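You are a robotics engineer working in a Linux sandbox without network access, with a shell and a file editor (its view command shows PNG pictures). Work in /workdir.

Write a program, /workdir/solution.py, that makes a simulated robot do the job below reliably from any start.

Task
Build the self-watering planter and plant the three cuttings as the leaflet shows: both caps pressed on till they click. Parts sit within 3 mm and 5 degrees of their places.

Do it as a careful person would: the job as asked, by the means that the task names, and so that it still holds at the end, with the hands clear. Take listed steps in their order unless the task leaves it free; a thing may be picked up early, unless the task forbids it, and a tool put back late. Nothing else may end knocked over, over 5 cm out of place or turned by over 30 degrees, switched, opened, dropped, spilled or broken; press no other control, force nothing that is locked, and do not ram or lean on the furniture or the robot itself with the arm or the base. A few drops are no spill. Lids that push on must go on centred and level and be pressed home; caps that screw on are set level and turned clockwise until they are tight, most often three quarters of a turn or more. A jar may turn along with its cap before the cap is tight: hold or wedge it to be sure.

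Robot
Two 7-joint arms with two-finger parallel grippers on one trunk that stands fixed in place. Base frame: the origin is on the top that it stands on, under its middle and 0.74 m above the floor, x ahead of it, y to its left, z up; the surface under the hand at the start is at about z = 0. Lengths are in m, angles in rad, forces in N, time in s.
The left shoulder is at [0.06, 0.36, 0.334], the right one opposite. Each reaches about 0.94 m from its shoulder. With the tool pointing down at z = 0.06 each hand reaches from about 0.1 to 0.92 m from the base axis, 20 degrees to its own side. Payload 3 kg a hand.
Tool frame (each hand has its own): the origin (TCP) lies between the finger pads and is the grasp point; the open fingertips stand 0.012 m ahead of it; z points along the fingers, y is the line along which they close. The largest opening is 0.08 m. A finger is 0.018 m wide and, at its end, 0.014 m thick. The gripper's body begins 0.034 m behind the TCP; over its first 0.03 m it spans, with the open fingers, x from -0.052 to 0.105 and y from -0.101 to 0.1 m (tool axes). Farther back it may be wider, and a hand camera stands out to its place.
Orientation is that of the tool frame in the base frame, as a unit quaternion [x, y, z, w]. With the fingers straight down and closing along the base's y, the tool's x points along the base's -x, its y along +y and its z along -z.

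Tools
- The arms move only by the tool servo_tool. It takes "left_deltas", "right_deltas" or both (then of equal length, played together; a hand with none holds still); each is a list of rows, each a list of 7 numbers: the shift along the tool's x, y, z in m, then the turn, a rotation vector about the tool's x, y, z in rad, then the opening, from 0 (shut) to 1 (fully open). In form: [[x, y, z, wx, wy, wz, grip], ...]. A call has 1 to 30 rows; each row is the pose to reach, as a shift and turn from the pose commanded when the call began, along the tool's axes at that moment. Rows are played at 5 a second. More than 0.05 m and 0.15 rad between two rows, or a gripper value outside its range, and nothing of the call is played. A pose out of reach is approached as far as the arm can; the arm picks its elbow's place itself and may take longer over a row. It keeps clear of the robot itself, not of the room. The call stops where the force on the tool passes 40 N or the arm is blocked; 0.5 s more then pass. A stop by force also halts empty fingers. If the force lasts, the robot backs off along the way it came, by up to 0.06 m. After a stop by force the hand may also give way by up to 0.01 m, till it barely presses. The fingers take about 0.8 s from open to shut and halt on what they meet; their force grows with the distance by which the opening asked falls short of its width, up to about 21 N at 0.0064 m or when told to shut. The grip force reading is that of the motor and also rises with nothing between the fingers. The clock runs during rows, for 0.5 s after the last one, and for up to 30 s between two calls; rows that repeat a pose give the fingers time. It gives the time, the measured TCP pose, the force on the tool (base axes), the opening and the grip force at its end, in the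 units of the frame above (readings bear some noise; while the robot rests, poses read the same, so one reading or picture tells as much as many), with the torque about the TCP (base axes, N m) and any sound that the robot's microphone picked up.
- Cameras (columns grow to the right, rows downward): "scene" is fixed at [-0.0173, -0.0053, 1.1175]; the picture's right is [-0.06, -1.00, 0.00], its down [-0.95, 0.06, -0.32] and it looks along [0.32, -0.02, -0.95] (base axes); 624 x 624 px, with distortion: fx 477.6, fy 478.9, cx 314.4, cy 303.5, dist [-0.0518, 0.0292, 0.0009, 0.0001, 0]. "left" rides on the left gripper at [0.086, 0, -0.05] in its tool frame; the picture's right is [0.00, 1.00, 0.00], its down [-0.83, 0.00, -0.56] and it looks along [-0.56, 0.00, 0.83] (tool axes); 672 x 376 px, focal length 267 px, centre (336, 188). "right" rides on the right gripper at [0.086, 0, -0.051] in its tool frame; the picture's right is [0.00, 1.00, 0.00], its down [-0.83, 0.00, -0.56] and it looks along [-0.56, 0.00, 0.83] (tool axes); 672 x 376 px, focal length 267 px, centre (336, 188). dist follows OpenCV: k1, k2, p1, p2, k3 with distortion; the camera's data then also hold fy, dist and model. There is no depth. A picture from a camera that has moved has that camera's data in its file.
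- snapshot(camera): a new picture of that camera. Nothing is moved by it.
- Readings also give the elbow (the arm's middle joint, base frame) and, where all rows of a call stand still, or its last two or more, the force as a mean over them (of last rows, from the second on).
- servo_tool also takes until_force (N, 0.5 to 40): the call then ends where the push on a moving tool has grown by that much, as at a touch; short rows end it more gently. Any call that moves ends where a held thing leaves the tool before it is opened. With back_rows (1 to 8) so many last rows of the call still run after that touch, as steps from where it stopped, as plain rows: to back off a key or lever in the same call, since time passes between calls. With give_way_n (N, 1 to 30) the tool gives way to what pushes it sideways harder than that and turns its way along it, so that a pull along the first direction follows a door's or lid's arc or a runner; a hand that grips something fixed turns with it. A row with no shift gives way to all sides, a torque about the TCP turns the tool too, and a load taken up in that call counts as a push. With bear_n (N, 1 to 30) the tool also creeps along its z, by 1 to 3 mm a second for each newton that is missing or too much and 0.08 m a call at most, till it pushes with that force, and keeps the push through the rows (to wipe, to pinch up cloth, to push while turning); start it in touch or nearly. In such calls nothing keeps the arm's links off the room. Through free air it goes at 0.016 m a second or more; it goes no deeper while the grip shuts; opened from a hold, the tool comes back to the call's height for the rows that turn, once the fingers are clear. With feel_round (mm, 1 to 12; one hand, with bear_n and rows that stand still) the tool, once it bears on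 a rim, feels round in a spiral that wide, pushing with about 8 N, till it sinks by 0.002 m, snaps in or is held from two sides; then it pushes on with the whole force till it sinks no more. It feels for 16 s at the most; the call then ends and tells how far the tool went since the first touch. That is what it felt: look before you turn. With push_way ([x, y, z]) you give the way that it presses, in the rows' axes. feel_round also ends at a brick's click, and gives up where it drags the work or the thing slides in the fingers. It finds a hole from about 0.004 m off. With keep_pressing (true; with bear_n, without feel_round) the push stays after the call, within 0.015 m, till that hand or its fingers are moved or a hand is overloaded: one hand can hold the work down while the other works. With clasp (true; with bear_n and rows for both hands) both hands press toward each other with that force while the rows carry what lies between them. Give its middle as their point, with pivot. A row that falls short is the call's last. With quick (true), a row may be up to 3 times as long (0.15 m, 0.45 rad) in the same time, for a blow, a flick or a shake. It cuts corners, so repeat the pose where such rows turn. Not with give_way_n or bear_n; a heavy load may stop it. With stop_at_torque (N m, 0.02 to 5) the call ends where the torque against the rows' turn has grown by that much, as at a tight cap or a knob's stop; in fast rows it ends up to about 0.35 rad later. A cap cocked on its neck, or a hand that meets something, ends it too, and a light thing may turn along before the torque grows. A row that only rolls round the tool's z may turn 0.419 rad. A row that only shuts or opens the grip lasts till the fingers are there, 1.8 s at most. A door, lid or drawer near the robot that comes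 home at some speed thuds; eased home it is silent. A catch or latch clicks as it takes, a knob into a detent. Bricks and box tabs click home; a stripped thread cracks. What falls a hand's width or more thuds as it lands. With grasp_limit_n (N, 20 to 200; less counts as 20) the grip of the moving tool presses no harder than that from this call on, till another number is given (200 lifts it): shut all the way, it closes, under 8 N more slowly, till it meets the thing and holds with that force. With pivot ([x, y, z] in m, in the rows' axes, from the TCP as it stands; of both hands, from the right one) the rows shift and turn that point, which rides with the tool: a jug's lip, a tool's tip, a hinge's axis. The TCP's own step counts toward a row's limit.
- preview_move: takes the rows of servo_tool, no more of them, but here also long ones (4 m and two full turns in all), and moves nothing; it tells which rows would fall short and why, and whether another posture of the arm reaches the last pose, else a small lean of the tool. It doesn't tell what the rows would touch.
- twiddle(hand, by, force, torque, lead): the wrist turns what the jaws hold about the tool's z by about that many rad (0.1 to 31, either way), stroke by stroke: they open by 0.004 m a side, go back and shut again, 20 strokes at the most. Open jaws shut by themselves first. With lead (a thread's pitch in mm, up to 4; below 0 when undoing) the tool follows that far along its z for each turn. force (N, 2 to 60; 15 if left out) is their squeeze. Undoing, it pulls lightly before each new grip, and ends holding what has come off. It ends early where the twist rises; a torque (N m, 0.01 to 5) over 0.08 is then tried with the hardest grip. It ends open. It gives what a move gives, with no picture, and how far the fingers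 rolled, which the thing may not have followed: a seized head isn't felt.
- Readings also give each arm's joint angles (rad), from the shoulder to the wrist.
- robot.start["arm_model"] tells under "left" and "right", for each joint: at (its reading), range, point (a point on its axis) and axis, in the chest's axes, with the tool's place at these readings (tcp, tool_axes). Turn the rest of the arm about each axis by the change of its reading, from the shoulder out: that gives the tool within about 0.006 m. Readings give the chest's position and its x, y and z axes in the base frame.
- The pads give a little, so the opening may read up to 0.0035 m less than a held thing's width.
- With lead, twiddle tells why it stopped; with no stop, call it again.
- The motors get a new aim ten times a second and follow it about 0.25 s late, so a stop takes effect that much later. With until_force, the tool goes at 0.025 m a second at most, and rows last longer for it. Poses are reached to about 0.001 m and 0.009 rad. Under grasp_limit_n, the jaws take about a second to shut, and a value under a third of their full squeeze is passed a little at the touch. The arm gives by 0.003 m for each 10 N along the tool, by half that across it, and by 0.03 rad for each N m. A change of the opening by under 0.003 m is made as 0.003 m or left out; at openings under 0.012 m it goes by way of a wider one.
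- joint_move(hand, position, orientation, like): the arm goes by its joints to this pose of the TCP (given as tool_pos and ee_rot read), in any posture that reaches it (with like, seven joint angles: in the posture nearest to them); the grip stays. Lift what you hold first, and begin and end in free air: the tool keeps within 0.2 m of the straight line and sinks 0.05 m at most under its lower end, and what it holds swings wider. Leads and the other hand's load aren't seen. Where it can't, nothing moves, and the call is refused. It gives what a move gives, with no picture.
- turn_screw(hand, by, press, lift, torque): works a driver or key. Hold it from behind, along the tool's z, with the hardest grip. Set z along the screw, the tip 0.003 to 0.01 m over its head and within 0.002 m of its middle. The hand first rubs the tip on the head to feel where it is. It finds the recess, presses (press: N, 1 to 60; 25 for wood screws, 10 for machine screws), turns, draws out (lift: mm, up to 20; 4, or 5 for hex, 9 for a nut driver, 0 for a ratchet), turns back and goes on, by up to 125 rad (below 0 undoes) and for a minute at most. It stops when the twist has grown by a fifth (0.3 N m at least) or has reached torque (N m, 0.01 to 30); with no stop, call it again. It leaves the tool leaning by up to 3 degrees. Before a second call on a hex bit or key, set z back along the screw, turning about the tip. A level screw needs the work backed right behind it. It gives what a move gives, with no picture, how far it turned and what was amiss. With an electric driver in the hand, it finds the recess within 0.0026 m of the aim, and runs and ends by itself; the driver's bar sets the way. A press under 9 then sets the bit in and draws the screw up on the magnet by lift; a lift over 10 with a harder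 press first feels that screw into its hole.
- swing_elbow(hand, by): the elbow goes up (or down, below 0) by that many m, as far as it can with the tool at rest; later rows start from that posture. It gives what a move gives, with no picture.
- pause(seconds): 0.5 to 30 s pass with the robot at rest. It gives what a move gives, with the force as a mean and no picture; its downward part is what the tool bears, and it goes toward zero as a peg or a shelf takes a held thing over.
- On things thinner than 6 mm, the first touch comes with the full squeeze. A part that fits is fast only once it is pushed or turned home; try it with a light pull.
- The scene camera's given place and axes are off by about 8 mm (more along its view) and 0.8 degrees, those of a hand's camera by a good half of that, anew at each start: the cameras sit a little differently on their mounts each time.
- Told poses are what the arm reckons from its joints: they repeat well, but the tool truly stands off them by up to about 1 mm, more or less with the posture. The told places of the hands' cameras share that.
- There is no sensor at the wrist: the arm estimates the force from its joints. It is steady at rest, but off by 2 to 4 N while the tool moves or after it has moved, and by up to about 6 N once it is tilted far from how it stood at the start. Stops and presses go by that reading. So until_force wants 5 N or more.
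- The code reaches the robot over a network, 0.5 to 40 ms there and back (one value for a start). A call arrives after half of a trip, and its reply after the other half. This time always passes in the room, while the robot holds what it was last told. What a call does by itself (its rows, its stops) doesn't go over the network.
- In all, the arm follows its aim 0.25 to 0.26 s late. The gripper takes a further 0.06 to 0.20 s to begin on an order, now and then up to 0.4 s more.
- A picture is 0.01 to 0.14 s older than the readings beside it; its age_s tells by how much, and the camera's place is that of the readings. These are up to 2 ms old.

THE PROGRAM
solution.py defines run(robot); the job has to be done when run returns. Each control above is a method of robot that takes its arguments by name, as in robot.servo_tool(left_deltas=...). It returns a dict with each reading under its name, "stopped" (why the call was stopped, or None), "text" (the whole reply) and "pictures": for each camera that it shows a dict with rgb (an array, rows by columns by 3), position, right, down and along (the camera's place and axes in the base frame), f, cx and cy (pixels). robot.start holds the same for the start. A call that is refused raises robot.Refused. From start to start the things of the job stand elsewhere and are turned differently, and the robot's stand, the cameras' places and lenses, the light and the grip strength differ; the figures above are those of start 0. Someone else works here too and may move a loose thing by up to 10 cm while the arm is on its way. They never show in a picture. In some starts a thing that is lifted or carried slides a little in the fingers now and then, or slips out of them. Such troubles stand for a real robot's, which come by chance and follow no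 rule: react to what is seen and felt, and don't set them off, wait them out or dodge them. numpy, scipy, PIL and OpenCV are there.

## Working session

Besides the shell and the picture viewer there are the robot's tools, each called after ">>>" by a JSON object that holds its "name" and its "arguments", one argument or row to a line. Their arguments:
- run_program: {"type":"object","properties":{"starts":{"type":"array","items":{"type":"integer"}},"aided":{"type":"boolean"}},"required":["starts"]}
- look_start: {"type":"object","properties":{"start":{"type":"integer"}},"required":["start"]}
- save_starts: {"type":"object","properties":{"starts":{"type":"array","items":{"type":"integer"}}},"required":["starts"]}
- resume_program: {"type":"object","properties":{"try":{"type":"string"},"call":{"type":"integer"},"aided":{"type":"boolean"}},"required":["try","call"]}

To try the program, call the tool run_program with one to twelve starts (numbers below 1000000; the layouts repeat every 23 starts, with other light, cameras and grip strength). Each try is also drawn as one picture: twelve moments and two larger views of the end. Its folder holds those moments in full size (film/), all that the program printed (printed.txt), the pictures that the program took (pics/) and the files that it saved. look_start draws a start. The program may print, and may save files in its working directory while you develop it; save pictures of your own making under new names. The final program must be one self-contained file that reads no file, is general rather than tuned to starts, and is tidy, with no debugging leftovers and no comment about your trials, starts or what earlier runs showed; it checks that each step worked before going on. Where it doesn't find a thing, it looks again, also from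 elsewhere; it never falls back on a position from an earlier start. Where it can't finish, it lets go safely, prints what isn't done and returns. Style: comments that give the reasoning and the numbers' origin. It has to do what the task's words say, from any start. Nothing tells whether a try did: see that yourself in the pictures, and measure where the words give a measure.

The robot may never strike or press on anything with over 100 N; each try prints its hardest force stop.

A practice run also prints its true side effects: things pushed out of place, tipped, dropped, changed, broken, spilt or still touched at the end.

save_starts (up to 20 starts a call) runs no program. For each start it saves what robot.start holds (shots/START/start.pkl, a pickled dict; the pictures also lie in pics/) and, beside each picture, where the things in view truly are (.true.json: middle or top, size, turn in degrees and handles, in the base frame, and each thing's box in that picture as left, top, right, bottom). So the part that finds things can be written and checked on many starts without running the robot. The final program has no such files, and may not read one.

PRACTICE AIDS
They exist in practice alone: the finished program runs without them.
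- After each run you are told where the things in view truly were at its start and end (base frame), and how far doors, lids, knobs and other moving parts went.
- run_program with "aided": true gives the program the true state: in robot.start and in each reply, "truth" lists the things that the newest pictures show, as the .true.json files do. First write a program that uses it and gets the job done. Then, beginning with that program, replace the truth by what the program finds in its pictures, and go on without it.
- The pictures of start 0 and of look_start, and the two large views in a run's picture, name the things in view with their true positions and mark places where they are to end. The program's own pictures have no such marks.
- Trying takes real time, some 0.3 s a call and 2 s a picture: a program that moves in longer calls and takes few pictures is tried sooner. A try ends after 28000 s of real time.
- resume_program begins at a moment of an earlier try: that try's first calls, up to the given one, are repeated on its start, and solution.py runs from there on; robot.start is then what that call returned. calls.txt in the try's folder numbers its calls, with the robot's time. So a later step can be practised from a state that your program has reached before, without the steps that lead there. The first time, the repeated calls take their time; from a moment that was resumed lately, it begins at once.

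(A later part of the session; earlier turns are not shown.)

```bash
cd /workdir && sed -n 271,520p src/d_plan.py
```

```text
    def free_spots(self, thing, away_from=()):
        """Roomy spots on the table, within easy reach, to set the thing down on; the best first."""
        xs, ys = (np.arange(low + 0.08, high - 0.08, 0.02) for low, high in self.table.T)
        spots = np.array([[x, y, 0] for x in xs for y in ys])
        room = cKDTree(self.room([thing]).data[1:, :2]).query(spots[:, :2])[0] - thing.shape.radius
        reach = np.array([np.linalg.norm(spots - arm.base, axis=1) for arm in self.arms])
        usable = (room > 0.015) & (reach.min(0) > 0.2) & (spots[:, 0] > 0.15)
        for point in away_from:
            usable &= np.linalg.norm(spots[:, :2] - point[:2], axis=1) > 0.16
        merit = room.clip(0, 0.1) - 0.1 * (reach.max(0) - 0.65).clip(0) - 0.5 * (0.34 - reach.min(0)).clip(0)
        found = []
        while usable.any() and len(found) < 4:
            found.append(spots[usable][merit[usable].argmax()])
            usable &= np.linalg.norm(spots - found[-1], axis=1) > 0.12
        return found

    def stopover(self, thing, place, upright, stops=0):
        """The Transfer that sets the thing down on a free spot, upright or on its side, so that it
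        goes on to the place easily; or the first of several that do. Its cost is that of the
        whole way. None if there is none."""
        for spot in self.free_spots(thing)[:3]:
            onward = self.transfer(thing, place, Place(thing.set_down(spot, upright), turns=0))
            if onward:
                stop = Place(onward.pick.goal @ onward.hold, HOVER, thing.shape.turns if upright else 1)
                first = self.first_move(thing, stop, stops)
                if first:
                    first.cost += onward.cost + 1
                    return first
        return None

    def first_move(self, thing, place, stops=2):
        """The first Transfer of the cheapest way to the place with no more than so many stops."""
        best = self.transfer(thing, place)
        if not stops or (best and best.cost < EASY):
            return best
        alone = self.transfer(thing)
        if not alone or (best and best.cost < alone.cost + 2):
            return best
        if not thing.standing:
            best = cheapest([best, self.stopover(thing, place, False)])
        if stops > 1 and thing.shape.stands and (thing.standing or not best):
            best = cheapest([best, self.stopover(thing, place, True, int(not thing.standing))])
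        return best

    def clearing_move(self, thing):
        """If a loose neighbour makes the thing hard to get at: the Transfer that takes that one
        out of the way. Otherwise None."""
        alone = self.transfer(thing, enough=1)
        limit = alone.cost - 1 if alone else UNFIT
        if limit < 1:
            return None
        near = sorted((other for other in self.things if other is not thing and other.shape.stands
                       and not other.fitted and np.linalg.norm(other.middle - thing.middle) < 0.22),
                      key=lambda other: np.linalg.norm((other.middle - thing.middle)[:2]))
        for gone in [[other] for other in near] + [near] * (len(near) > 1):
            freed = self.transfer(thing, without=gone, enough=1)
            for other in gone if freed and freed.cost < limit else ():
                for spot in self.free_spots(other, [thing.middle]):
                    stop = Place(other.set_down(spot, other.standing), HOVER, 0)
                    move = self.transfer(other, stop)
                    if move and move.cost < limit + 1:
                        return move
        return None

    def early_move(self, thing, place, planter, gone):
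        """If the thing will be hard to get at once the parts gone stand in the planter: the Transfer
        that takes it to a free spot now. Otherwise None."""
        later = self.transfer(thing, without=gone, added=planter, enough=EASY - 1)
        if later and later.cost < EASY:
            return None
        now = self.transfer(thing, enough=1)
        if not now or (later and now.cost > later.cost - 0.5):
            return None
        return self.stopover(thing, place, thing.standing)

    def next_move(self, things, place):
        """The next Transfer toward getting one of the things into the place, or None."""
        best = None
        for thing in sorted(things, key=lambda thing: np.linalg.norm(thing.middle - place.pose[:3, 3])):
            best = cheapest([best, self.transfer(thing, place)])
            if best and best.cost < EASY / 2:
                break
        if best and best.cost < EASY:
            return best
        for thing in [best.thing] if best else things:
            move = self.clearing_move(thing) or cheapest([best, self.first_move(thing, place)])
            if move:
                return move
        return None

    # -- travel through free air

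    def route(self, arm, goal, load=()):
        """Postures that lead from where the arm is to the goal posture, with nothing in the way
        between them; or None. load holds points of what is carried, in the tool frame."""
        room, start, aside = self.room(), arm.joints, self.other(arm).joints
        carried = np.vstack([[[0, side * (arm.width / 2 + 0.007), 0.008] for side in (-1, 1)], *load])

        def spares(joints):
            poses = arm.forward(joints)[0]
            points = carried @ poses[:, :3, :3].swapaxes(1, 2) + poses[:, None, :3, 3]
            # The robot knows itself far better than the room: there a quarter of the spare will do.
            return np.c_[self.spare(arm, joints, arm.width, room, aside) * [1, 1, 4],
                         self.load_gaps(points, room) - 0.004], poses[:, :3, 3]

        def line(a, b):
            return np.linspace(a, b, int(np.abs(b - a).max() / 0.04) + 2)

        # Near the ends, each kind of gap may have as little to spare as at them; further on, 20 mm.
        end_spares, ends = spares(np.array([start, goal]))

        def is_free(a, b):
            found, points = spares(line(a, b))
            wanted = end_spares - 0.002 + (cdist(points, ends) - 0.04).clip(0)[..., None] * 0.15
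            return (found >= wanted.min(1).clip(max=0.02)).all()

        # A tree of free lines grows from each end, by tool poses that are raised, drawn toward
        # where the arm is at ease and turned a little at random, till the trees see each other.
        trees = [[[start]], [[goal]]]
        for attempt in range(300):
            grown, facing = trees[attempt % 2], trees[1 - attempt % 2]
            path = grown[self.random.integers(len(grown))]
            if attempt:
                pose = arm.forward(path[-1])[0][0]
                outward = (pose[:3, 3] - arm.base) * [1, 1, 0]
                easing = unit(outward) * np.clip(np.linalg.norm(outward), 0.36, 0.6) - outward
                stray = self.random.normal(size=7) * min(attempt / 30, 1)
                shift = self.random.uniform(0.02, 0.2) * UP + self.random.uniform() * easing + 0.05 * stray[:3]
                joints, reached = arm.solve(moved(pose @ turn(*0.2 * stray[3:6]), shift),
                                            path[-1] + np.eye(7)[2] * 0.2 * stray[6], rounds=15)
                if not (reached[0] and (arm.slack(joints) > LEAST_SLACK / 2).all() and is_free(path[-1], joints[0])):
                    continue
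                path = [*path, joints[0]]
                grown.append(path)
            for rest in [facing[0], *facing[1:][-3:]]:
                if is_free(path[-1], rest[-1]):
                    return (path + rest[::-1])[::1 - 2 * (attempt % 2)][1:]
        return None


class GripSearch:
    """Looks for the best way to take a thing by one of its grips from one place to another.

    A candidate is a row of numbers from 0 to 1: four for the hold (see Grip.holds), and for each
    of the two places how the thing is turned there and how far the elbow swings out.
    """

    CHANGES = np.array([0.03, 0.015, 0.2, 0.2, 0.03, 0.1, 0.03, 0.1])

    def __init__(self, planner, thing, grip, ends, around):
        self.planner, self.thing, self.grip, self.ends, self.around = planner, thing, grip, ends, around
        self.middles = [placed(end.pose, thing.shape.middle) for end in ends]
        self.skin = thing.shape.skin[::len(thing.shape.skin) // 40 + 1]
        # The hand alone rules out most candidates, whichever arm it is on. Those that the table
        # only just forbids are mended. Some chance in the choice keeps the candidates varied.
        random = planner.random
        draws = random.uniform(size=(20000, 8))
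        draws[:, 5::2] = 0.5 + (draws[:, 5::2] - 0.5) * (random.uniform(size=(len(draws), 1)) < 0.4)
        draws = draws[np.argsort(self.hand_costs(draws) + random.exponential(3, len(draws)))[:1000]]
        costs = self.table_costs(draws)
        for _ in range(3):
            draws, costs = self.improved(draws, costs, self.table_costs, 4, 0.7)
        costs = self.hand_costs(draws, thorough=True)
        self.draws = draws[np.argsort(costs + random.exponential(1, len(draws)))[:240]]

    def table_costs(self, draws):
        spares = [hand_to_table(poses, opening) for poses, opening in zip(self.goals(draws)[1], self.grip.openings)]
        return strain(np.min(spares, 0) / LIKED_SPARE[0])

    def hand_costs(self, draws, thorough=False):
        holds, goals, costs = self.goals(draws)
        for poses, opening in zip(goals, self.grip.openings):
            spares = [hand_to_table(poses, opening)]
            if thorough:
                spares += [hand_to_points(poses, opening, self.around.data), self.own_spare(holds),
                           hand_to_balls(poses, opening, self.planner.guarded) - SELF_GAP]
            costs += strain(np.min(spares, 0) / LIKED_SPARE[0], unfit=0)
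        return costs

    def improved(self, draws, costs, cost_of, tries, size):
        """Each candidate, or the best of so many random changes of it if that is better."""
        random = self.planner.random
        shape = (len(draws), tries, 8)
        changed = draws[:, None] + size * self.CHANGES * random.normal(size=shape) * (random.uniform(size=shape) < 0.6)
        changed[..., [2, 3, 5, 7]] = changed[..., [2, 3, 5, 7]].clip(0, 1)
        found = cost_of(changed.reshape(-1, 8)).reshape(-1, tries)
        best = changed[np.arange(len(draws)), found.argmin(1)]
        return np.where((found.min(1) < costs)[:, None], best, draws), np.minimum(costs, found.min(1))

    def reach(self, arm):
        """How far the places are from where this arm works best."""
        return sum(abs(np.linalg.norm(middle - arm.base) - 0.47) for middle in self.middles)

    def own_spare(self, holds):
        """What the hand has to spare against the thing itself, whose pose it knows best."""
        return 2 * hand_to_points(inverse(holds), self.grip.openings[0], self.thing.shape.skin)

    def goals(self, draws):
        """The holds, the tool's poses at the places, and what the holds cost."""
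        holds, costs = self.grip.holds(*draws[:, :4].T)
        goals = [end.turned(self.thing.shape, draws[:, 4 + 2 * k]) @ inverse(holds)
                 for k, end in enumerate(self.ends)]
        # Upright fingers grip most surely, and a camera that hangs low judges distances badly.
        return holds, goals, costs + sum(0.35 * np.arccos(np.clip(-poses[:, 2, 2], -1, 1)) ** 2
                                         - 0.8 * poses[:, 2, 0].clip(max=0) for poses in goals)

    def judge(self, arm, aside, draws):
        holds, goals, costs = self.goals(draws)
        costs += strain(self.own_spare(holds) / LIKED_SPARE[0])
        ways = [Way(poses, end.lift) for poses, end in zip(goals, self.ends)]
        for k, (way, opening) in enumerate(zip(ways, self.grip.openings)):
            swings = 2.4 * (draws[:, 5 + 2 * k] - 0.5)
            more, way.gate_joints = self.planner.path_costs(arm, way.steps(), swings, opening, self.around, aside)
            # The empty hand passes the thing itself on its way in or out.
            passing = [inverse(way.goal @ holds) @ moved(way.goal, rise * UP) for rise in (0.012, 0.024, 0.04)]
            spare = hand_to_points(np.vstack(passing), opening, self.thing.shape.skin).reshape(3, -1).min(0)
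            costs = costs + more + strain(spare / 0.002)
            poses = way.gate @ holds
            points = self.skin @ poses[:, :3, :3].swapaxes(1, 2) + poses[:, None, :3, 3]
            costs = costs + strain((self.planner.load_gaps(points, self.around) - 0.006) / 0.015)
        return holds, ways, costs

    def best(self, arm, enough):
        """The cheapest Transfer by this arm, or None."""
        if max(np.linalg.norm(middle - arm.base) for middle in self.middles) > 0.95:
            return None
        draws = self.draws
        aside = self.planner.rest(self.planner.other(arm), self.middles)
        costs = self.judge(arm, aside, draws)[2]
        for generation in range(12):
            keep = np.argsort(costs)[:max(12 - generation, 4)]
            draws, costs = draws[keep], costs[keep]
            hopeless = costs[0] > UNFIT and costs[0] % UNFIT > 100 / (1 + generation)
            if (generation > 1 and costs[0] < enough) or (generation > 3 and hopeless):
                break
            draws, costs = self.improved(draws, costs, lambda rows: self.judge(arm, aside, rows)[2],
                                         12, 0.85 ** generation)
        if costs.min() >= UNFIT:
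            return None
        holds, ways, _ = self.judge(arm, aside, draws[[costs.argmin()]])
        ways = [Way(way.goal[0], way.lift, way.gate_joints[0]) for way in ways]
        return Transfer(self.thing, self.grip, holds[0], arm, aside, ways[0], ways[-1], self.ends[-1], costs.min())
```

```bash
cd /workdir && cat src/h_job.py
```

```text
# ----------------------------------------------------------------------------- the job

CAPS = (FILLER_CAP, GAUGE_CAP)
TOUCH = 6       # N; the force reading strays by up to 4 N while the tool moves


class Step:
    """One part's place: at this point (mm) in the frame of the thing that the step base has fitted.
    From where the part first meets its hole or neck it sinks by sink; from above all round it, by
    depth. It has gone in once it stands no more than proud over its place."""

    def __init__(self, shape, base, at, sink=0, depth=None, proud=3):
        self.shape, self.base, self.at = shape, base, np.array(at) * MM
        self.sink, self.lift, self.proud = sink * MM, (depth or sink) * MM + HOVER, proud * MM
        self.thing = None

    @property
    def seat(self):
        base = self.base.thing.pose if self.base.thing else self.base.seat
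        return base @ pose_of(self.at)

    @property
    def place(self):
        return Place(self.seat, self.lift, self.shape.turns)

    def holds(self, thing, leeway=1.0):
        """Whether the thing's pose is one that it may have here. A part that has missed its hole
        stands at least 7 mm too high. One that is down is centred by its hole, better than it can
        be measured. Only a cutting is free to turn, and the task allows 5 degrees."""
        off = inverse(self.place.nearest(self.shape, thing.pose)) @ thing.pose
        rise = np.abs((placed(off, self.shape.corners) - self.shape.corners)[:, 2]).max()
        limits = np.array([0.004, 0.01 if self.shape is DECK else 0.005, 5 * DEG, 3.5 * DEG])
        return bool((np.array([rise, np.hypot(*off[:2, 3]), tilt_of(off), abs(yaw_of(off))]) < leeway * limits).all())


def leaflet_steps(trough):
    """The steps in the leaflet's order. A cutting's lower leaf points to the end with the gauge.
    The deck is only 2.5 mm high at its middle when one side is caught on the rim; caps stand
    2 mm high till they click."""
    start = Step(TROUGH, None, (0, 0, 0))
    start.thing = trough
    deck = Step(DECK, start, (0, 0, 53), sink=7, proud=1.8)
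    pots = [Step(POT, deck, (*place, -13), sink=25) for place in POT_PLACES]
    tube = Step(TUBE, deck, (*GAUGE_PLACE, -45), sink=57)
    return [*[Step(WICK, start, (*place, 8), sink=12, depth=52) for place in POT_PLACES],
            deck, Step(FILLER_CAP, deck, (*FILLER_PLACE, 14), sink=11, proud=4), *pots,
            tube, Step(FLOAT, tube, (0, 0, 4), sink=91),
            Step(GAUGE_CAP, tube, (0, 0, 87), sink=8, depth=22, proud=4),
            *[Step(ARCH, deck, (*place, 12), sink=20) for place in ARCH_PLACES],
            *[Step(CUTTING, pot, (0, 0, 4), sink=36) for pot in pots]]


class Builder(Crew):
    """Carries out the steps."""

    def __init__(self, robot):
        super().__init__(robot)
        self.steps = leaflet_steps(self.trough)
        self.weighed = []       # parts for which an early move has been considered
        self.checked = False    # the whole planter has been looked at since the last move

    # -- handling

    def enter(self, arm, way):
        self.planner.tried.append((arm, way.goal))
        self.travel(arm, way.gate_joints, way.gate)
        arm.way = way

    def lift(self, arm):
        """Straight up to the top of the hand's way."""
        arm.move(moved(arm.aim, max(arm.way.above[2, 3] - arm.aim[2, 3], 0.001) * UP), pace=0.25)

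    def leave(self, arm):
        """Up and out of the hand's way, into free air."""
        if arm.aim[2, 3] < arm.way.above[2, 3] - 0.003:
            self.lift(arm)
        way, arm.way = arm.way, None
        arm.move(way.gate, pace=0.5)

    def measure_hold(self, arm, view):
        """Fits the held thing to the view. Between the flat pads it can only slide along them and
        turn about the line along which they close. Mostly it has not, so a larger slide has to fit
        clearly better."""
        thing, trials = arm.load, []
        for slide, handicap in ((0.0005, 0), (0.003, 0.08), (0.007, 0.15)):
            thing.pose = view.tool @ arm.hold
            spread = [slide, 0.0005, slide, 0.015, 0.01 + 15 * slide, 0.015]
            support, count = align(thing, [view], self.others(), spread, 0.001 + 2 * slide, frame=view.tool)
            change = inverse(view.tool) @ thing.pose @ inverse(arm.hold)  # DEV
            note('  hold', slide / MM, support, count, change[:3, 3] / MM, rotation_vector(change[:3, :3]) / DEG, 'err', Dev.err(thing))  # DEV
            # A few edges are soon matched by chance, so they count for less.
            trials.append((support * count / (count + 15) - handicap, inverse(view.tool) @ thing.pose))
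            if trials[-1][0] > 0.75:
                break
        support, hold = max(trials, key=lambda trial: trial[0])
        arm.hold = hold if support > 0.33 else arm.hold
        thing.pose = view.tool @ arm.hold

    def pick(self, plan):
        """Takes the thing. It is measured from three heights on the way, as it may have been moved."""
        arm, thing, way = plan.arm, plan.thing, plan.pick
        expected, views = thing.pose, []
        Dev.tag = 'pick ' + thing.shape.name  # DEV
        self.stand_aside(self.planner.other(arm), plan.aside)
        arm.set_opening(plan.grip.openings[0])
        self.enter(arm, way)
        for slide in (0.003, 0.002):
            views.append(self.look(arm))
            there = self.measure(thing, views[-1:], slide) and self.measure(thing, views, slide)
            thing.lost = not there or gap_between(thing.pose, expected)[0] > 0.012
            if any(other.lost for other in self.things):
                self.planner.tried.pop()
                raise Trouble("something is not where it was")
            arm.move(moved(thing.pose @ inverse(expected) @ way.goal, way.lift * UP))
        thing.set_here = False
        if arm.lower(way.lift, 0.004, TOUCH + 2):
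            thing.sure = False
            raise Trouble(f"the fingers met something on their way to the {thing.shape.name}")
        self.measure(thing, views + [self.look(arm)], 0.001)
        # 20 N is the gentlest grip that there is; 200 lifts the limit.
        arm.set_opening(0, grasp_limit_n=20 if thing.shape is CUTTING else 200)
        note('  width', arm.width / MM)  # DEV
        if not -0.005 < arm.width - plan.grip.width < 0.003:    # the pads give by up to 3.5 mm
            thing.sure = thing.lost     # either way it is looked for close by
            raise Trouble(f"the fingers did not close on the {thing.shape.name}")
        # Closing has drawn the grip's point into the middle between the pads.
        hold = inverse(arm.pose) @ thing.pose
        arm.hold = moved(hold, [0, -placed(hold, plan.grip.point)[1], 0])
        arm.load, arm.grip, arm.origin = thing, plan.grip, Place(thing.pose, thing.lift)
        thing.held, thing.lost = True, False
        self.lift(arm)
        Dev.tag = 'lifted ' + thing.shape.name  # DEV
        self.measure_hold(arm, self.look(arm))
        self.leave(arm)
        self.planner.tried.pop()

    def put(self, arm, way, place, step=None):
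        """Sets the held thing into the place, which is the step's if there is one, and lets go."""
        thing, sink = arm.load, step.sink if step else max(place.lift - HOVER, 0.005)
        self.enter(arm, way)
        for _ in range(3):
            # The part and its place are measured in the same pictures, so that errors cancel.
            Dev.tag = 'hover ' + thing.shape.name  # DEV
            arm.move(way.above, pace=0.5)
            for height in (sink + 0.008, sink + 0.003):
                view = self.look(arm)
                self.measure_hold(arm, view)
                if step and (step.base.thing.lost or not self.measure(step.base.thing, [view], 0.001)):
                    step.base.thing.lost = True
                    raise Trouble(f"the {step.base.shape.name} is not where it was")
                goal = (step.place if step else place).nearest(thing.shape, way.goal @ arm.hold) @ inverse(arm.hold)
                if not self.planner.allows(goal, arm.grip.openings[1]):
                    raise Trouble(f"the {thing.shape.name} has slid too far in the fingers")
                arm.move(moved(goal, (arm.aim[2, 3] - goal[2, 3]) * UP), moved(goal, height * UP), pace=0.15)
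            arm.snapped = False
            if self.feed(arm, goal, sink, step):
                break
            self.lift(arm)
        else:
            step.base.thing.sure = False
            raise Trouble(f"the {thing.shape.name} does not go into its place")
        thing.pose = moved(goal, (arm.pose - goal)[:3, 3] * [1, 1, 0]) @ arm.hold
        arm.set_opening(arm.grip.openings[1])
        thing.lift, thing.clicked, thing.presses = max(way.lift, PICK_LIFT), arm.snapped, 0
        arm.load, thing.held, thing.set_here = None, False, True
        self.lift(arm)
        Dev.tag = 'left ' + thing.shape.name  # DEV
        view = self.look(arm)
        thing.sure = self.sits(thing, step, [view]) if step else self.measure(thing, [view], 0.002)
        note('  TRUE', Dev.rec(thing))  # DEV
        self.leave(arm)
        if step and thing.sure:
            self.planner.tried.clear()

    def feed(self, arm, goal, sink, step):
        """Lowers the held thing, from just over its hole, till it bears. True if it is then home.
        Where it stops short, it stands on the rim, and the hand feels round for the hole."""
        def height():
            return arm.pose[2, 3] - goal[2, 3]

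        touched = arm.lower(0.006, 0.001, TOUCH) or arm.lower(sink + 0.003, 0.0015, TOUCH)
        note('  fed', touched, (arm.pose - goal)[:3, 3] / MM, arm.force)  # DEV
        if step and height() > step.proud:
            arm.play([arm.aim] * 3, bear_n=8, feel_round=3, push_way=(-arm.aim[2, :3]).tolist())
            note('  felt', (arm.pose - goal)[:3, 3] / MM, arm.force)  # DEV
        if not step or height() < step.proud:
            return touched or not step
        # It may have slid up between the fingers, or down.
        hold = arm.hold
        self.measure_hold(arm, self.look(arm))
        return (arm.pose @ arm.hold - goal @ hold)[2, 3] < step.proud

    def sits(self, thing, step, views):
        """Whether the views show the thing in the step's place. The arches lean in their sockets by
        up to 2 degrees."""
        shape, others = thing.shape, self.others(thing)
        seat = step.place.nearest(thing.shape, thing.pose)  # DEV
        trial = Thing(shape, thing.pose)
        lean, spin = 0.025 if shape in (ARCH, DECK) else 0.008, 0.002 / shape.extent * bool(shape.turns)
        support, count = align(trial, views, others, [0.001, 0.001, 0.002, lean, lean, spin],
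                               0.004 + lean * shape.height, frame=thing.pose)
        colour = colour_shown(trial, views, others)
        note('  sits', thing.shape.name, support, count, colour, (trial.pose - seat)[:3, 3] / MM, gap_between(trial.pose, seat)[1] / DEG, 'err', Dev.err(trial))  # DEV
        if count >= 20 and not (borne_out(support, colour) and step.holds(trial)):
            return False
        thing.pose = trial.pose if count >= 20 else thing.pose
        return True

    def press(self, cap):
        """Presses the cap with the shut fingertips, harder each time, till it is heard to snap."""
        arm, way, aside = self.planner.poke(cap)
        Dev.tag = 'press ' + cap.shape.name  # DEV
        self.stand_aside(self.planner.other(arm), aside)
        arm.set_opening(0)
        self.enter(arm, way)
        before = cap.pose
        self.measure(cap, [self.look(arm)], 0.001)
        above = moved(way.above, (cap.pose - before)[:3, 3])
        arm.move(above, pace=0.3)
        arm.snapped = False
        # The arm gives 3 mm for each 10 N and stops 0.25 s late, so longer strides press harder.
        arm.lower(way.lift + 0.004, 0.002, TOUCH)
        note('  touch', (arm.pose - way.goal)[:3, 3] / MM, arm.force)  # DEV
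        for force, stride in ((15, 0.001), (25, 0.001), (35, 0.001), (40, 0.002)):
            if not arm.snapped:
                arm.lower(0.016, stride, force)
                note('  pressed', force, (arm.pose - way.goal)[:3, 3] / MM, arm.force, arm.snapped)  # DEV
                arm.move(above, pace=0.25)
        cap.clicked, cap.presses = arm.snapped, cap.presses + (not arm.snapped)
        self.leave(arm)
        if not cap.clicked:
            raise Trouble(f"the {cap.shape.name} did not click")

    # -- when something has gone wrong

    def set_aside(self, arm):
        """Puts the held thing on a free spot or back where it was. If there is no such way, it is
        lowered where it is till it bears."""
        thing = arm.load
        thing.pose = arm.pose @ arm.hold
        places = [Place(thing.set_down(spot, upright), HOVER, 0) for upright in (thing.standing, False)
                  for spot in self.planner.free_spots(thing) if thing.shape.stands or not upright]
        for place in places + [arm.origin] if thing.shape.stands else [arm.origin] + places:
            way = self.planner.way_down(arm, place)
            if way:
                self.put(arm, way, place)
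                thing.sure = thing.set_here = False     # the trouble may have come from a false idea of it
                return
        arm.way = Way(arm.aim, 0)
        with suppress(Trouble):
            arm.lower(arm.aim[2, 3], 0.004, TOUCH)
        arm.set_opening(arm.grip.openings[0])
        self.mislay(arm)

    def mislay(self, arm):
        """Notes that the hand's load has left it and lies somewhere below."""
        thing, arm.load = arm.load, None
        thing.pose = arm.pose @ arm.hold
        thing.pose = moved(thing.pose, -thing.bottom * UP)
        thing.held, thing.lost, thing.sure, thing.lift = False, True, True, PICK_LIFT

    def recover(self):
        """Brings both hands, empty, into free air."""
        for arm in self.arms:
            for _ in range(4):
                try:
                    if arm.load and arm.width < arm.grip.width - 0.005:
                        self.mislay(arm)
                    if not arm.load and arm.width > arm.opening + 0.003:      # shut on something else
                        arm.set_opening(arm.width + 0.012)
                    if arm.way:
                        self.leave(arm)
                    if arm.load:
                        self.set_aside(arm)
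                except Trouble as trouble:
                    self.report(trouble)

    def report(self, trouble):
        print(f"Trouble: {trouble}.")
        note('TROUBLE', trouble); Dev.trouble()  # DEV
        if isinstance(trouble, Slip) and trouble.arm.load:
            self.mislay(trouble.arm)

    # -- the steps

    def early_move(self):
        """Parts that stand close to the trough may be hemmed in once the planter has grown. The
        Transfer that takes the next such part away while that is easy; or None."""
        planter = [Thing(step.shape, step.seat) for step in self.steps]
        shapes = [step.shape for step in self.steps]
        for thing in self.things:
            beside = (np.abs(placed(inverse(self.trough.pose), thing.middle)[:2]) < [0.33, 0.21]).all()
            if beside and thing.shape.stands and not (thing.fitted or thing.shape is DECK or thing in self.weighed):
                first = shapes.index(thing.shape)
                gone = [other for other in self.things if other.shape in shapes[:first]]
                move = self.planner.early_move(thing, self.steps[first].place,
                                               planter[:first + shapes.count(thing.shape) - 1], gone)
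                self.weighed.append(thing)
                if move:
                    return move
        return None

    def advance(self, step):
        """One move toward getting the step done; or, if a part is in its place, the step's end."""
        place = step.place
        loose = [thing for thing in self.planner.all(step.shape) if not thing.fitted]
        for thing in loose:
            if step.holds(thing) and thing.presses < 2:
                if step.shape in CAPS and not thing.clicked:
                    self.press(thing)
                if step.shape is DECK:      # feeling for the rim may have dragged the trough along
                    self.shift(self.trough, levelled(thing.pose))
                if step.shape not in (ARCH, CUTTING):
                    thing.pose = step.seat
                step.thing, thing.fitted = thing, True
                return
        plan = (step.shape is DECK and self.early_move()) or self.planner.next_move(loose, place)
        if not plan:
            loose[0].sure = False
            raise Trouble(f"no grip is to be had on the {step.shape.name}")
        note('PLAN', plan.thing.shape.name, plan.arm.side, plan.thing.middle / MM, 'g', plan.thing.shape.grips.index(plan.grip), Dev.pit(plan.pick), Dev.pit(plan.put), plan.cost, plan.place is place or plan.place.pose[:3, 3] / MM)  # DEV
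        self.checked = False
        if step.shape is DECK and plan.place is place:
            # The deck will hide the trough, so the hand measures that from the same posture beforehand.
            Dev.tag = 'before deck'  # DEV
            self.stand_aside(self.planner.other(plan.arm), plan.aside)
            self.travel(plan.arm, plan.put.gate_joints, plan.put.gate)
            self.measure(self.trough, [self.look(plan.arm)], 0.003)
        self.pick(plan)
        self.put(plan.arm, plan.put, plan.place, step if plan.place is place else None)

    def check(self):
        """Looks at the finished planter from all sides. What does not seem to sit gets a closer look."""
        Dev.tag = 'check'  # DEV
        views = self.look_round(self.trough.middle + 0.06 * UP, 0.2, 0.25, 4)
        self.measure(self.planner.all(DECK)[0], views, 0.001)
        for step in self.steps:
            step.thing.sure = step.shape in (WICK, FLOAT) or self.sits(step.thing, step, views)     # those are covered
        self.checked = True

    def build(self):
        self.survey()
        troubles = 0
        for _ in range(8 * len(self.steps)):
            try:
                self.update_map()
                for step in self.steps:
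                    # A part that has been knocked since is set anew, unless it is latched or carries others.
                    fast = any(other.base is step and other.thing for other in self.steps)
                    if step.thing and not (step.holds(step.thing, 1.3) or fast or step.thing.clicked):
                        step.thing.fitted, step.thing = False, None
                step = next((step for step in self.steps if not step.thing), None)
                if step:
                    self.advance(step)
                elif self.checked:
                    return
                else:
                    self.check()
            except Trouble as trouble:
                troubles += 1
                if troubles > 20 or isinstance(trouble, DeadEnd):
                    raise
                self.report(trouble)
                self.recover()

    def finish(self):
        """Leaves the hands empty and clear, and tells what is not done."""
        self.recover()
        for arm in self.arms:
            with suppress(Trouble):
                self.stand_aside(arm, self.planner.rest(arm))
        left = [step.shape.name for step in self.steps if not (step.thing and step.holds(step.thing, 1.3))]
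        print(f"Not done: {', '.join(left)}." if left else "The planter is built and planted.")


def run(robot):
    builder = Builder(robot)
    Dev.things = lambda: builder.things  # DEV
    try:
        builder.build()
    except (Trouble, robot.Refused) as trouble:
        builder.report(trouble)
    builder.finish()
```

```bash
cd /workdir && cat src/g_crew.py
```

```text
# ----------------------------------------------------------------------------- moving and looking

# Large things are looked for first: once on the map, they explain what they hide.
THINGS = [TROUGH, BOARD, DECK, LEAFLET, *[ARCH] * 2, *[POT] * 3, TUBE, FLOAT, FILLER_CAP,
          *[CUTTING] * 3, *[WICK] * 3, GAUGE_CAP]
SAFE_HEIGHT = 0.2       # the hands stay over the tallest part (an arch, 0.18) while one is lost
# Views of the trough from above and from four sides: the camera's place from the trough's middle,
# and the tool's yaw and pitch in degrees. They are for the left hand; the right one mirrors them.
TROUGH_VIEWS = [(0, 0, 0.32, 0, 34), (-0.1, -0.05, 0.3, 0, 8), (0, -0.13, 0.3, 50, 15),
                (0, 0.13, 0.3, -50, 15), (0.09, 0, 0.33, 0, 50)]


def borne_out(support, colour):
    """Whether a thing is there, by the shares of its edges and its colour that are seen. Shadows
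    may take half of the edges away, and glare much of the colour."""
    return support > 0.25 and colour > 0.12 and support + 0.5 * colour > 0.55


class Crew:
    """The two arms at work: they travel, look, and keep the planner's map up to date."""

    def __init__(self, robot):
        self.robot = robot
        self.arms = [Arm(robot, "left"), Arm(robot, "right")]
        self.planner = Planner(self.arms)
        self.random = self.planner.random
        self.planner.things = self.things = [Thing(shape, pose_of(-UP)) for shape in THINGS]
        self.trough = self.things[0]
        for thing in self.things:
            thing.lost, thing.sure = True, False

    def others(self, thing=None):
        """The things, besides this one, that rest in known places."""
        return [other for other in self.things if not (other is thing or other.held or other.lost)]

    def travel(self, arm, joints, pose=None):
        """Through free air to this posture, in which the tool has this pose."""
        skins = [arm.load.shape.skin] if arm.load else []
        route = self.planner.route(arm, joints, [placed(arm.hold, skin[::len(skin) // 250 + 1]) for skin in skins])
        if route is None:
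            Dev.noway(self, arm, joints)  # DEV
            raise NoWay(f"the {arm.side} arm finds no free way")
        arm.follow(route)
        if pose is not None: note('  arrived', len(route), (arm.pose - pose)[:3, 3] / MM, gap_between(arm.pose, pose)[1] / DEG)  # DEV
        if pose is not None:
            arm.move(pose)

    def stand_aside(self, arm, joints):
        if np.abs(arm.joints - joints).max() > 0.15:
            self.travel(arm, joints)

    def rise(self, arm, height):
        """Brings the TCP up to this height, as straight as the room allows."""
        pose = moved(arm.aim, (height - arm.aim[2, 3]) * UP)
        joints, reached = arm.solve(pose, arm.joints)
        if height > arm.aim[2, 3] + 0.01 and reached[0] and (arm.slack(joints) > LEAST_SLACK).all():
            if self.planner.spare(arm, joints, arm.width, self.planner.room(), self.planner.other(arm).joints).min() > 0:
                with suppress(Trouble):
                    self.travel(arm, joints[0], pose)

    # -- taking pictures

    def look(self, arm):
        """A new view. Things that it shows to be gone from their places are marked as lost. The
        small parts in the planter go where that goes."""
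        picture = self.robot.snapshot(camera=arm.side)["pictures"][arm.side]
        arm.note_mount(picture)
        other = self.planner.other(arm)
        balls = np.vstack([self.planner.fixed, np.c_[arm.link_balls(arm.joints)[1][0], Arm.BALLS][:8],
                           np.c_[other.link_balls(other.joints)[1][0], Arm.BALLS]])
        view = View(arm, picture, balls, arm.load)
        for thing in self.others():
            thing.lost = thing.sure and (thing.shape.large or not thing.fitted) and view.misses(thing)
            if thing.lost: note('  MISSED', thing.shape.name, thing.middle / MM, Dev.err(thing))  # DEV
        return view

    def look_from(self, arms, cameras, costs=0.0):
        """The view from the best of these poses that one of the arms gets to, in a list; an empty
        one if none does. The poses have the camera's position and the tool's axes."""
        room, plans = self.planner.room(), []
        for arm in arms:
            tools = cameras @ pose_of(-arm.mount[:3, 3])
            aside = self.planner.rest(self.planner.other(arm), tools[:1, :3, 3])
            more, joints = self.planner.path_costs(arm, [tools], 0.0, arm.width + 0.01, room, aside)
            if any(thing.lost for thing in self.things):
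                more += UNFIT * (hand_to_table(moved(tools, -SAFE_HEIGHT * UP), arm.width) < 0)
            # Short ways are better, and so is a way for which the other arm need not move.
            more += (costs + 0.15 * np.abs(joints - arm.joints).max(1)
                     + min(np.abs(self.planner.other(arm).joints - aside).max(), 1.5))
            plans += [(more[k], arm, aside, joints[k], tools[k]) for k in np.argsort(more)[:2] if more[k] < UNFIT]
        for _, arm, aside, joints, pose in sorted(plans, key=lambda plan: plan[0]):
            note('  view cost', _)  # DEV
            try:
                self.stand_aside(self.planner.other(arm), aside)
                self.travel(arm, joints, pose)
                return [self.look(arm)]
            except Trouble as trouble:
                note('  view failed', trouble)  # DEV
                self.planner.tried.append((arm, pose))
        note('  no view', cameras[0, :3, 3] / MM)  # DEV
        return []

    def look_at(self, target, offset, thing=None):
        """A view of the target, where the thing is, from about this far off it (see look_from)."""
        count = 500
        strays = self.random.normal(size=(count, 3)) * np.linspace(0, 0.4, count)[:, None]
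        sights = strays * np.linalg.norm(offset) - offset
        # The fingers fill the picture's foot, so the target is kept toward its head.
        yaws, nods = self.random.uniform([-np.pi, -0.4], [np.pi, 0.15], (count, 2)).T
        ahead, aside, up = (unit(sights)[:, None] @ turns_about(2, yaws)[:, :3, :3])[:, 0].T
        pitches = CAMERA_LEAN - np.arctan2(ahead, -up) + nods
        lines = target - np.linspace(0.15, 1, 18)[:, None] * sights[:, None]
        hidden = self.planner.load_gaps(lines, self.planner.room([thing])) < 0.01
        costs = 10 * np.sum(strays ** 2, 1) + (aside / 0.5) ** 4 + 0.5 * pitches ** 2 + 5 * hidden
        return self.look_from(self.arms, moved(turns_about(2, yaws) @ turns_about(1, pitches + np.pi), target - sights), costs)

    def look_round(self, target, radius, height, count, thing=None):
        """Views of the target from so many places on a circle over it."""
        offsets = placed(turn(z=self.random.uniform(0, 2 * np.pi)), ring(radius, height * UP, count))
        return [view for offset in offsets for view in self.look_at(target, offset, thing)]

    def sweep(self):
        """Views of the whole table, each time from other places. One takes in about 0.4 x 0.7 m."""
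        xs, ys = (np.linspace(low + 0.1, high - 0.1, count) for (low, high), count in zip(self.planner.table.T, (3, 5)))
        return [view for k, y in enumerate(ys) for x in xs[::1 - 2 * (k % 2)]
                for view in self.look_round(np.array([x, y, 0.02]), 0.1, 0.33, 1)]

    # -- the map

    def survey(self):
        """Photographs the table, calibrates the cameras and looks for all things."""
        def rows(arm, ys):
            """The near row looks back to the robot's feet, the far one out to the table's edge."""
            poses = [tool_pose([x, y * np.sign(arm.base[1]), 0.45], 0, pitch * DEG) for k, y in enumerate(ys)
                     for x, pitch in ((0.47, 20), (0.33, 45))[::1 - 2 * (k % 2)]]
            return [view for pose in poses for view in self.look_from([arm], pose[None])]

        Dev.tag = 'survey'  # DEV
        for arm in self.arms:
            self.rise(arm, 0.4)
        views = []
        for arm in self.arms:
            own = rows(arm, (0.38, 0.12))
            set_gains(arm, own)
            views += own
        # Walls may stand close behind the table, and 0.15 m from its ends.
        self.planner.table = table_edges(views)
        self.planner.fence = self.planner.table + [[-0.35, -0.15], [0.025, 0.15]]
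        for arm in self.arms[::-1]:
            outer = abs(self.planner.table[int(arm.base[1] > 0), 1]) - 0.08
            views += rows(arm, [min(outer, 0.64)] * bool(outer > 0.48))
        self.planner.table = table_edges(views)
        note('table', self.planner.table.ravel() / MM)  # DEV

        # Turned end for end, three of the trough's four rings would still fit: 0.76 of its edges.
        for least in (0.85, 0.8, 0.6):
            evidence = Evidence(views, TROUGH.colour, [], self.planner.table, self.planner.table, 0.07)
            for self.trough.pose, _ in list(search(TROUGH, evidence, self.random))[:1]:
                Dev.tag = 'calib'  # DEV
                close = [view for arm in self.arms for side in np.sign(arm.base[1:2])
                         for x, y, z, yaw, pitch in TROUGH_VIEWS for view in self.look_from([arm], tool_pose(
                             self.trough.pose[:3, 3] + [x, side * y, z], side * yaw * DEG, pitch * DEG)[None])]
                support = calibrate(self.trough, close)
                note('calib', support, [a.camera_error[:3, 3] / MM for a in self.arms], self.trough.pose[:3, 3] / MM)  # DEV
                if support > least:
                    self.trough.lost, self.trough.sure, self.trough.fitted = False, True, True
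                    return self.find_lost(views + close, self.planner.table)
            views += self.sweep()
        raise DeadEnd("the trough is not to be found")

    def shift(self, thing, pose):
        """Gives a thing its new pose. All that is fitted in the planter goes along with the trough
        or the deck."""
        change = pose @ inverse(thing.pose)
        for other in self.things:
            if other is thing or (other.fitted and thing.fitted and thing.shape.large):
                other.pose, other.lost, other.sure = change @ other.pose, False, True

    def find_lost(self, views, area):
        for thing in self.things:
            found = thing.lost and find(thing.shape, views, self.others(thing), self.planner.table, area, self.random)
            if found:
                self.shift(thing, found.pose)
                thing.sure, thing.set_here = found.sure, False
            if found is not False and found is not np.False_: note('find', thing.shape.name, found and (found.middle / MM).round(), found and found.sure, Dev.top(), found and Dev.err(thing))  # DEV

    def inspect(self, thing):
        """Measures a thing anew in close views from all sides. If it is not there, it is lost."""
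        Dev.tag = 'inspect ' + thing.shape.name  # DEV
        distance = 0.09 + thing.shape.extent
        views = self.look_round(thing.middle, 0.75 * distance, distance, 5, thing)
        for side in (-1, 1) if thing.shape is GAUGE_CAP and abs(thing.pose[2, 2]) < 0.5 else ():     # into its ends
            views += self.look_at(thing.middle, 0.13 * side * thing.pose[:3, 2] + 0.11 * UP, thing)
        area = thing.middle[:2] + np.array([[-1], [1]]) * (thing.shape.extent + 0.03)
        likely = thing.pose if thing.set_here or thing.fitted else None
        found = find(thing.shape, views, self.others(thing), self.planner.table, area, self.random, likely)
        thing.lost = not found
        if found:
            self.shift(thing, found.pose)
        note('inspect', thing.shape.name, len(views), found and (found.middle / MM).round(), Dev.top(), Dev.err(thing))  # DEV

    def update_map(self):
        """Finds what is lost: round the place where it surely was, or else all over the table.
        Then takes a close look at what has been seen only vaguely."""
        sweeps = 0
        for _ in range(3 * len(self.things)):
            lost = [thing for thing in self.things if thing.lost]
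            vague = [thing for thing in self.things if not thing.sure]
            if not lost and not vague:
                return
            if not lost:
                self.inspect(vague[0])
                continue
            for arm in self.arms:
                self.rise(arm, SAFE_HEIGHT + 0.06)
            if lost[0].sure:
                Dev.tag = 'near ' + lost[0].shape.name  # DEV
                lost[0].sure, spot = False, lost[0].middle * [1, 1, 0] + 0.02 * UP
                area = spot[:2] + np.array([[-1], [1]]) * (lost[0].shape.extent + 0.2)
                self.find_lost(self.look_round(spot, 0.13, 0.3, 4, lost[0]), area)
            elif sweeps < 3:
                Dev.tag = 'sweep'  # DEV
                sweeps += 1
                self.find_lost(self.sweep(), self.planner.table)
            else:
                break
        raise DeadEnd(f"the {(lost + vague)[0].shape.name} is not to be found")

    def measure(self, thing, views, slide):
        """Fits a thing that rests where it is to the views: it may have slid by about slide, and
        turned accordingly. False if they show that it is not there."""
        spin = slide / max(thing.shape.extent, 0.02) * bool(thing.shape.turns or thing.shape.large or not thing.standing)
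        trial, others = Thing(thing.shape, thing.pose), self.others(thing)
        # Its height is known, but the camera's only to about 0.7 mm.
        support, count = align(trial, views, others, [slide, slide, 0.0007, 0, 0, spin], 0.002 + 1.5 * slide)
        colour = colour_shown(trial, views, others)
        note('  measure', thing.shape.name, support, count, colour, (trial.pose - thing.pose)[:3, 3] / MM, 'err', Dev.err(trial))  # DEV
        if count >= 20 and borne_out(support, colour):
            self.shift(thing, moved(trial.pose, (thing.pose - trial.pose)[2, 3] * UP))
        return count < 20 or borne_out(support, colour)
```

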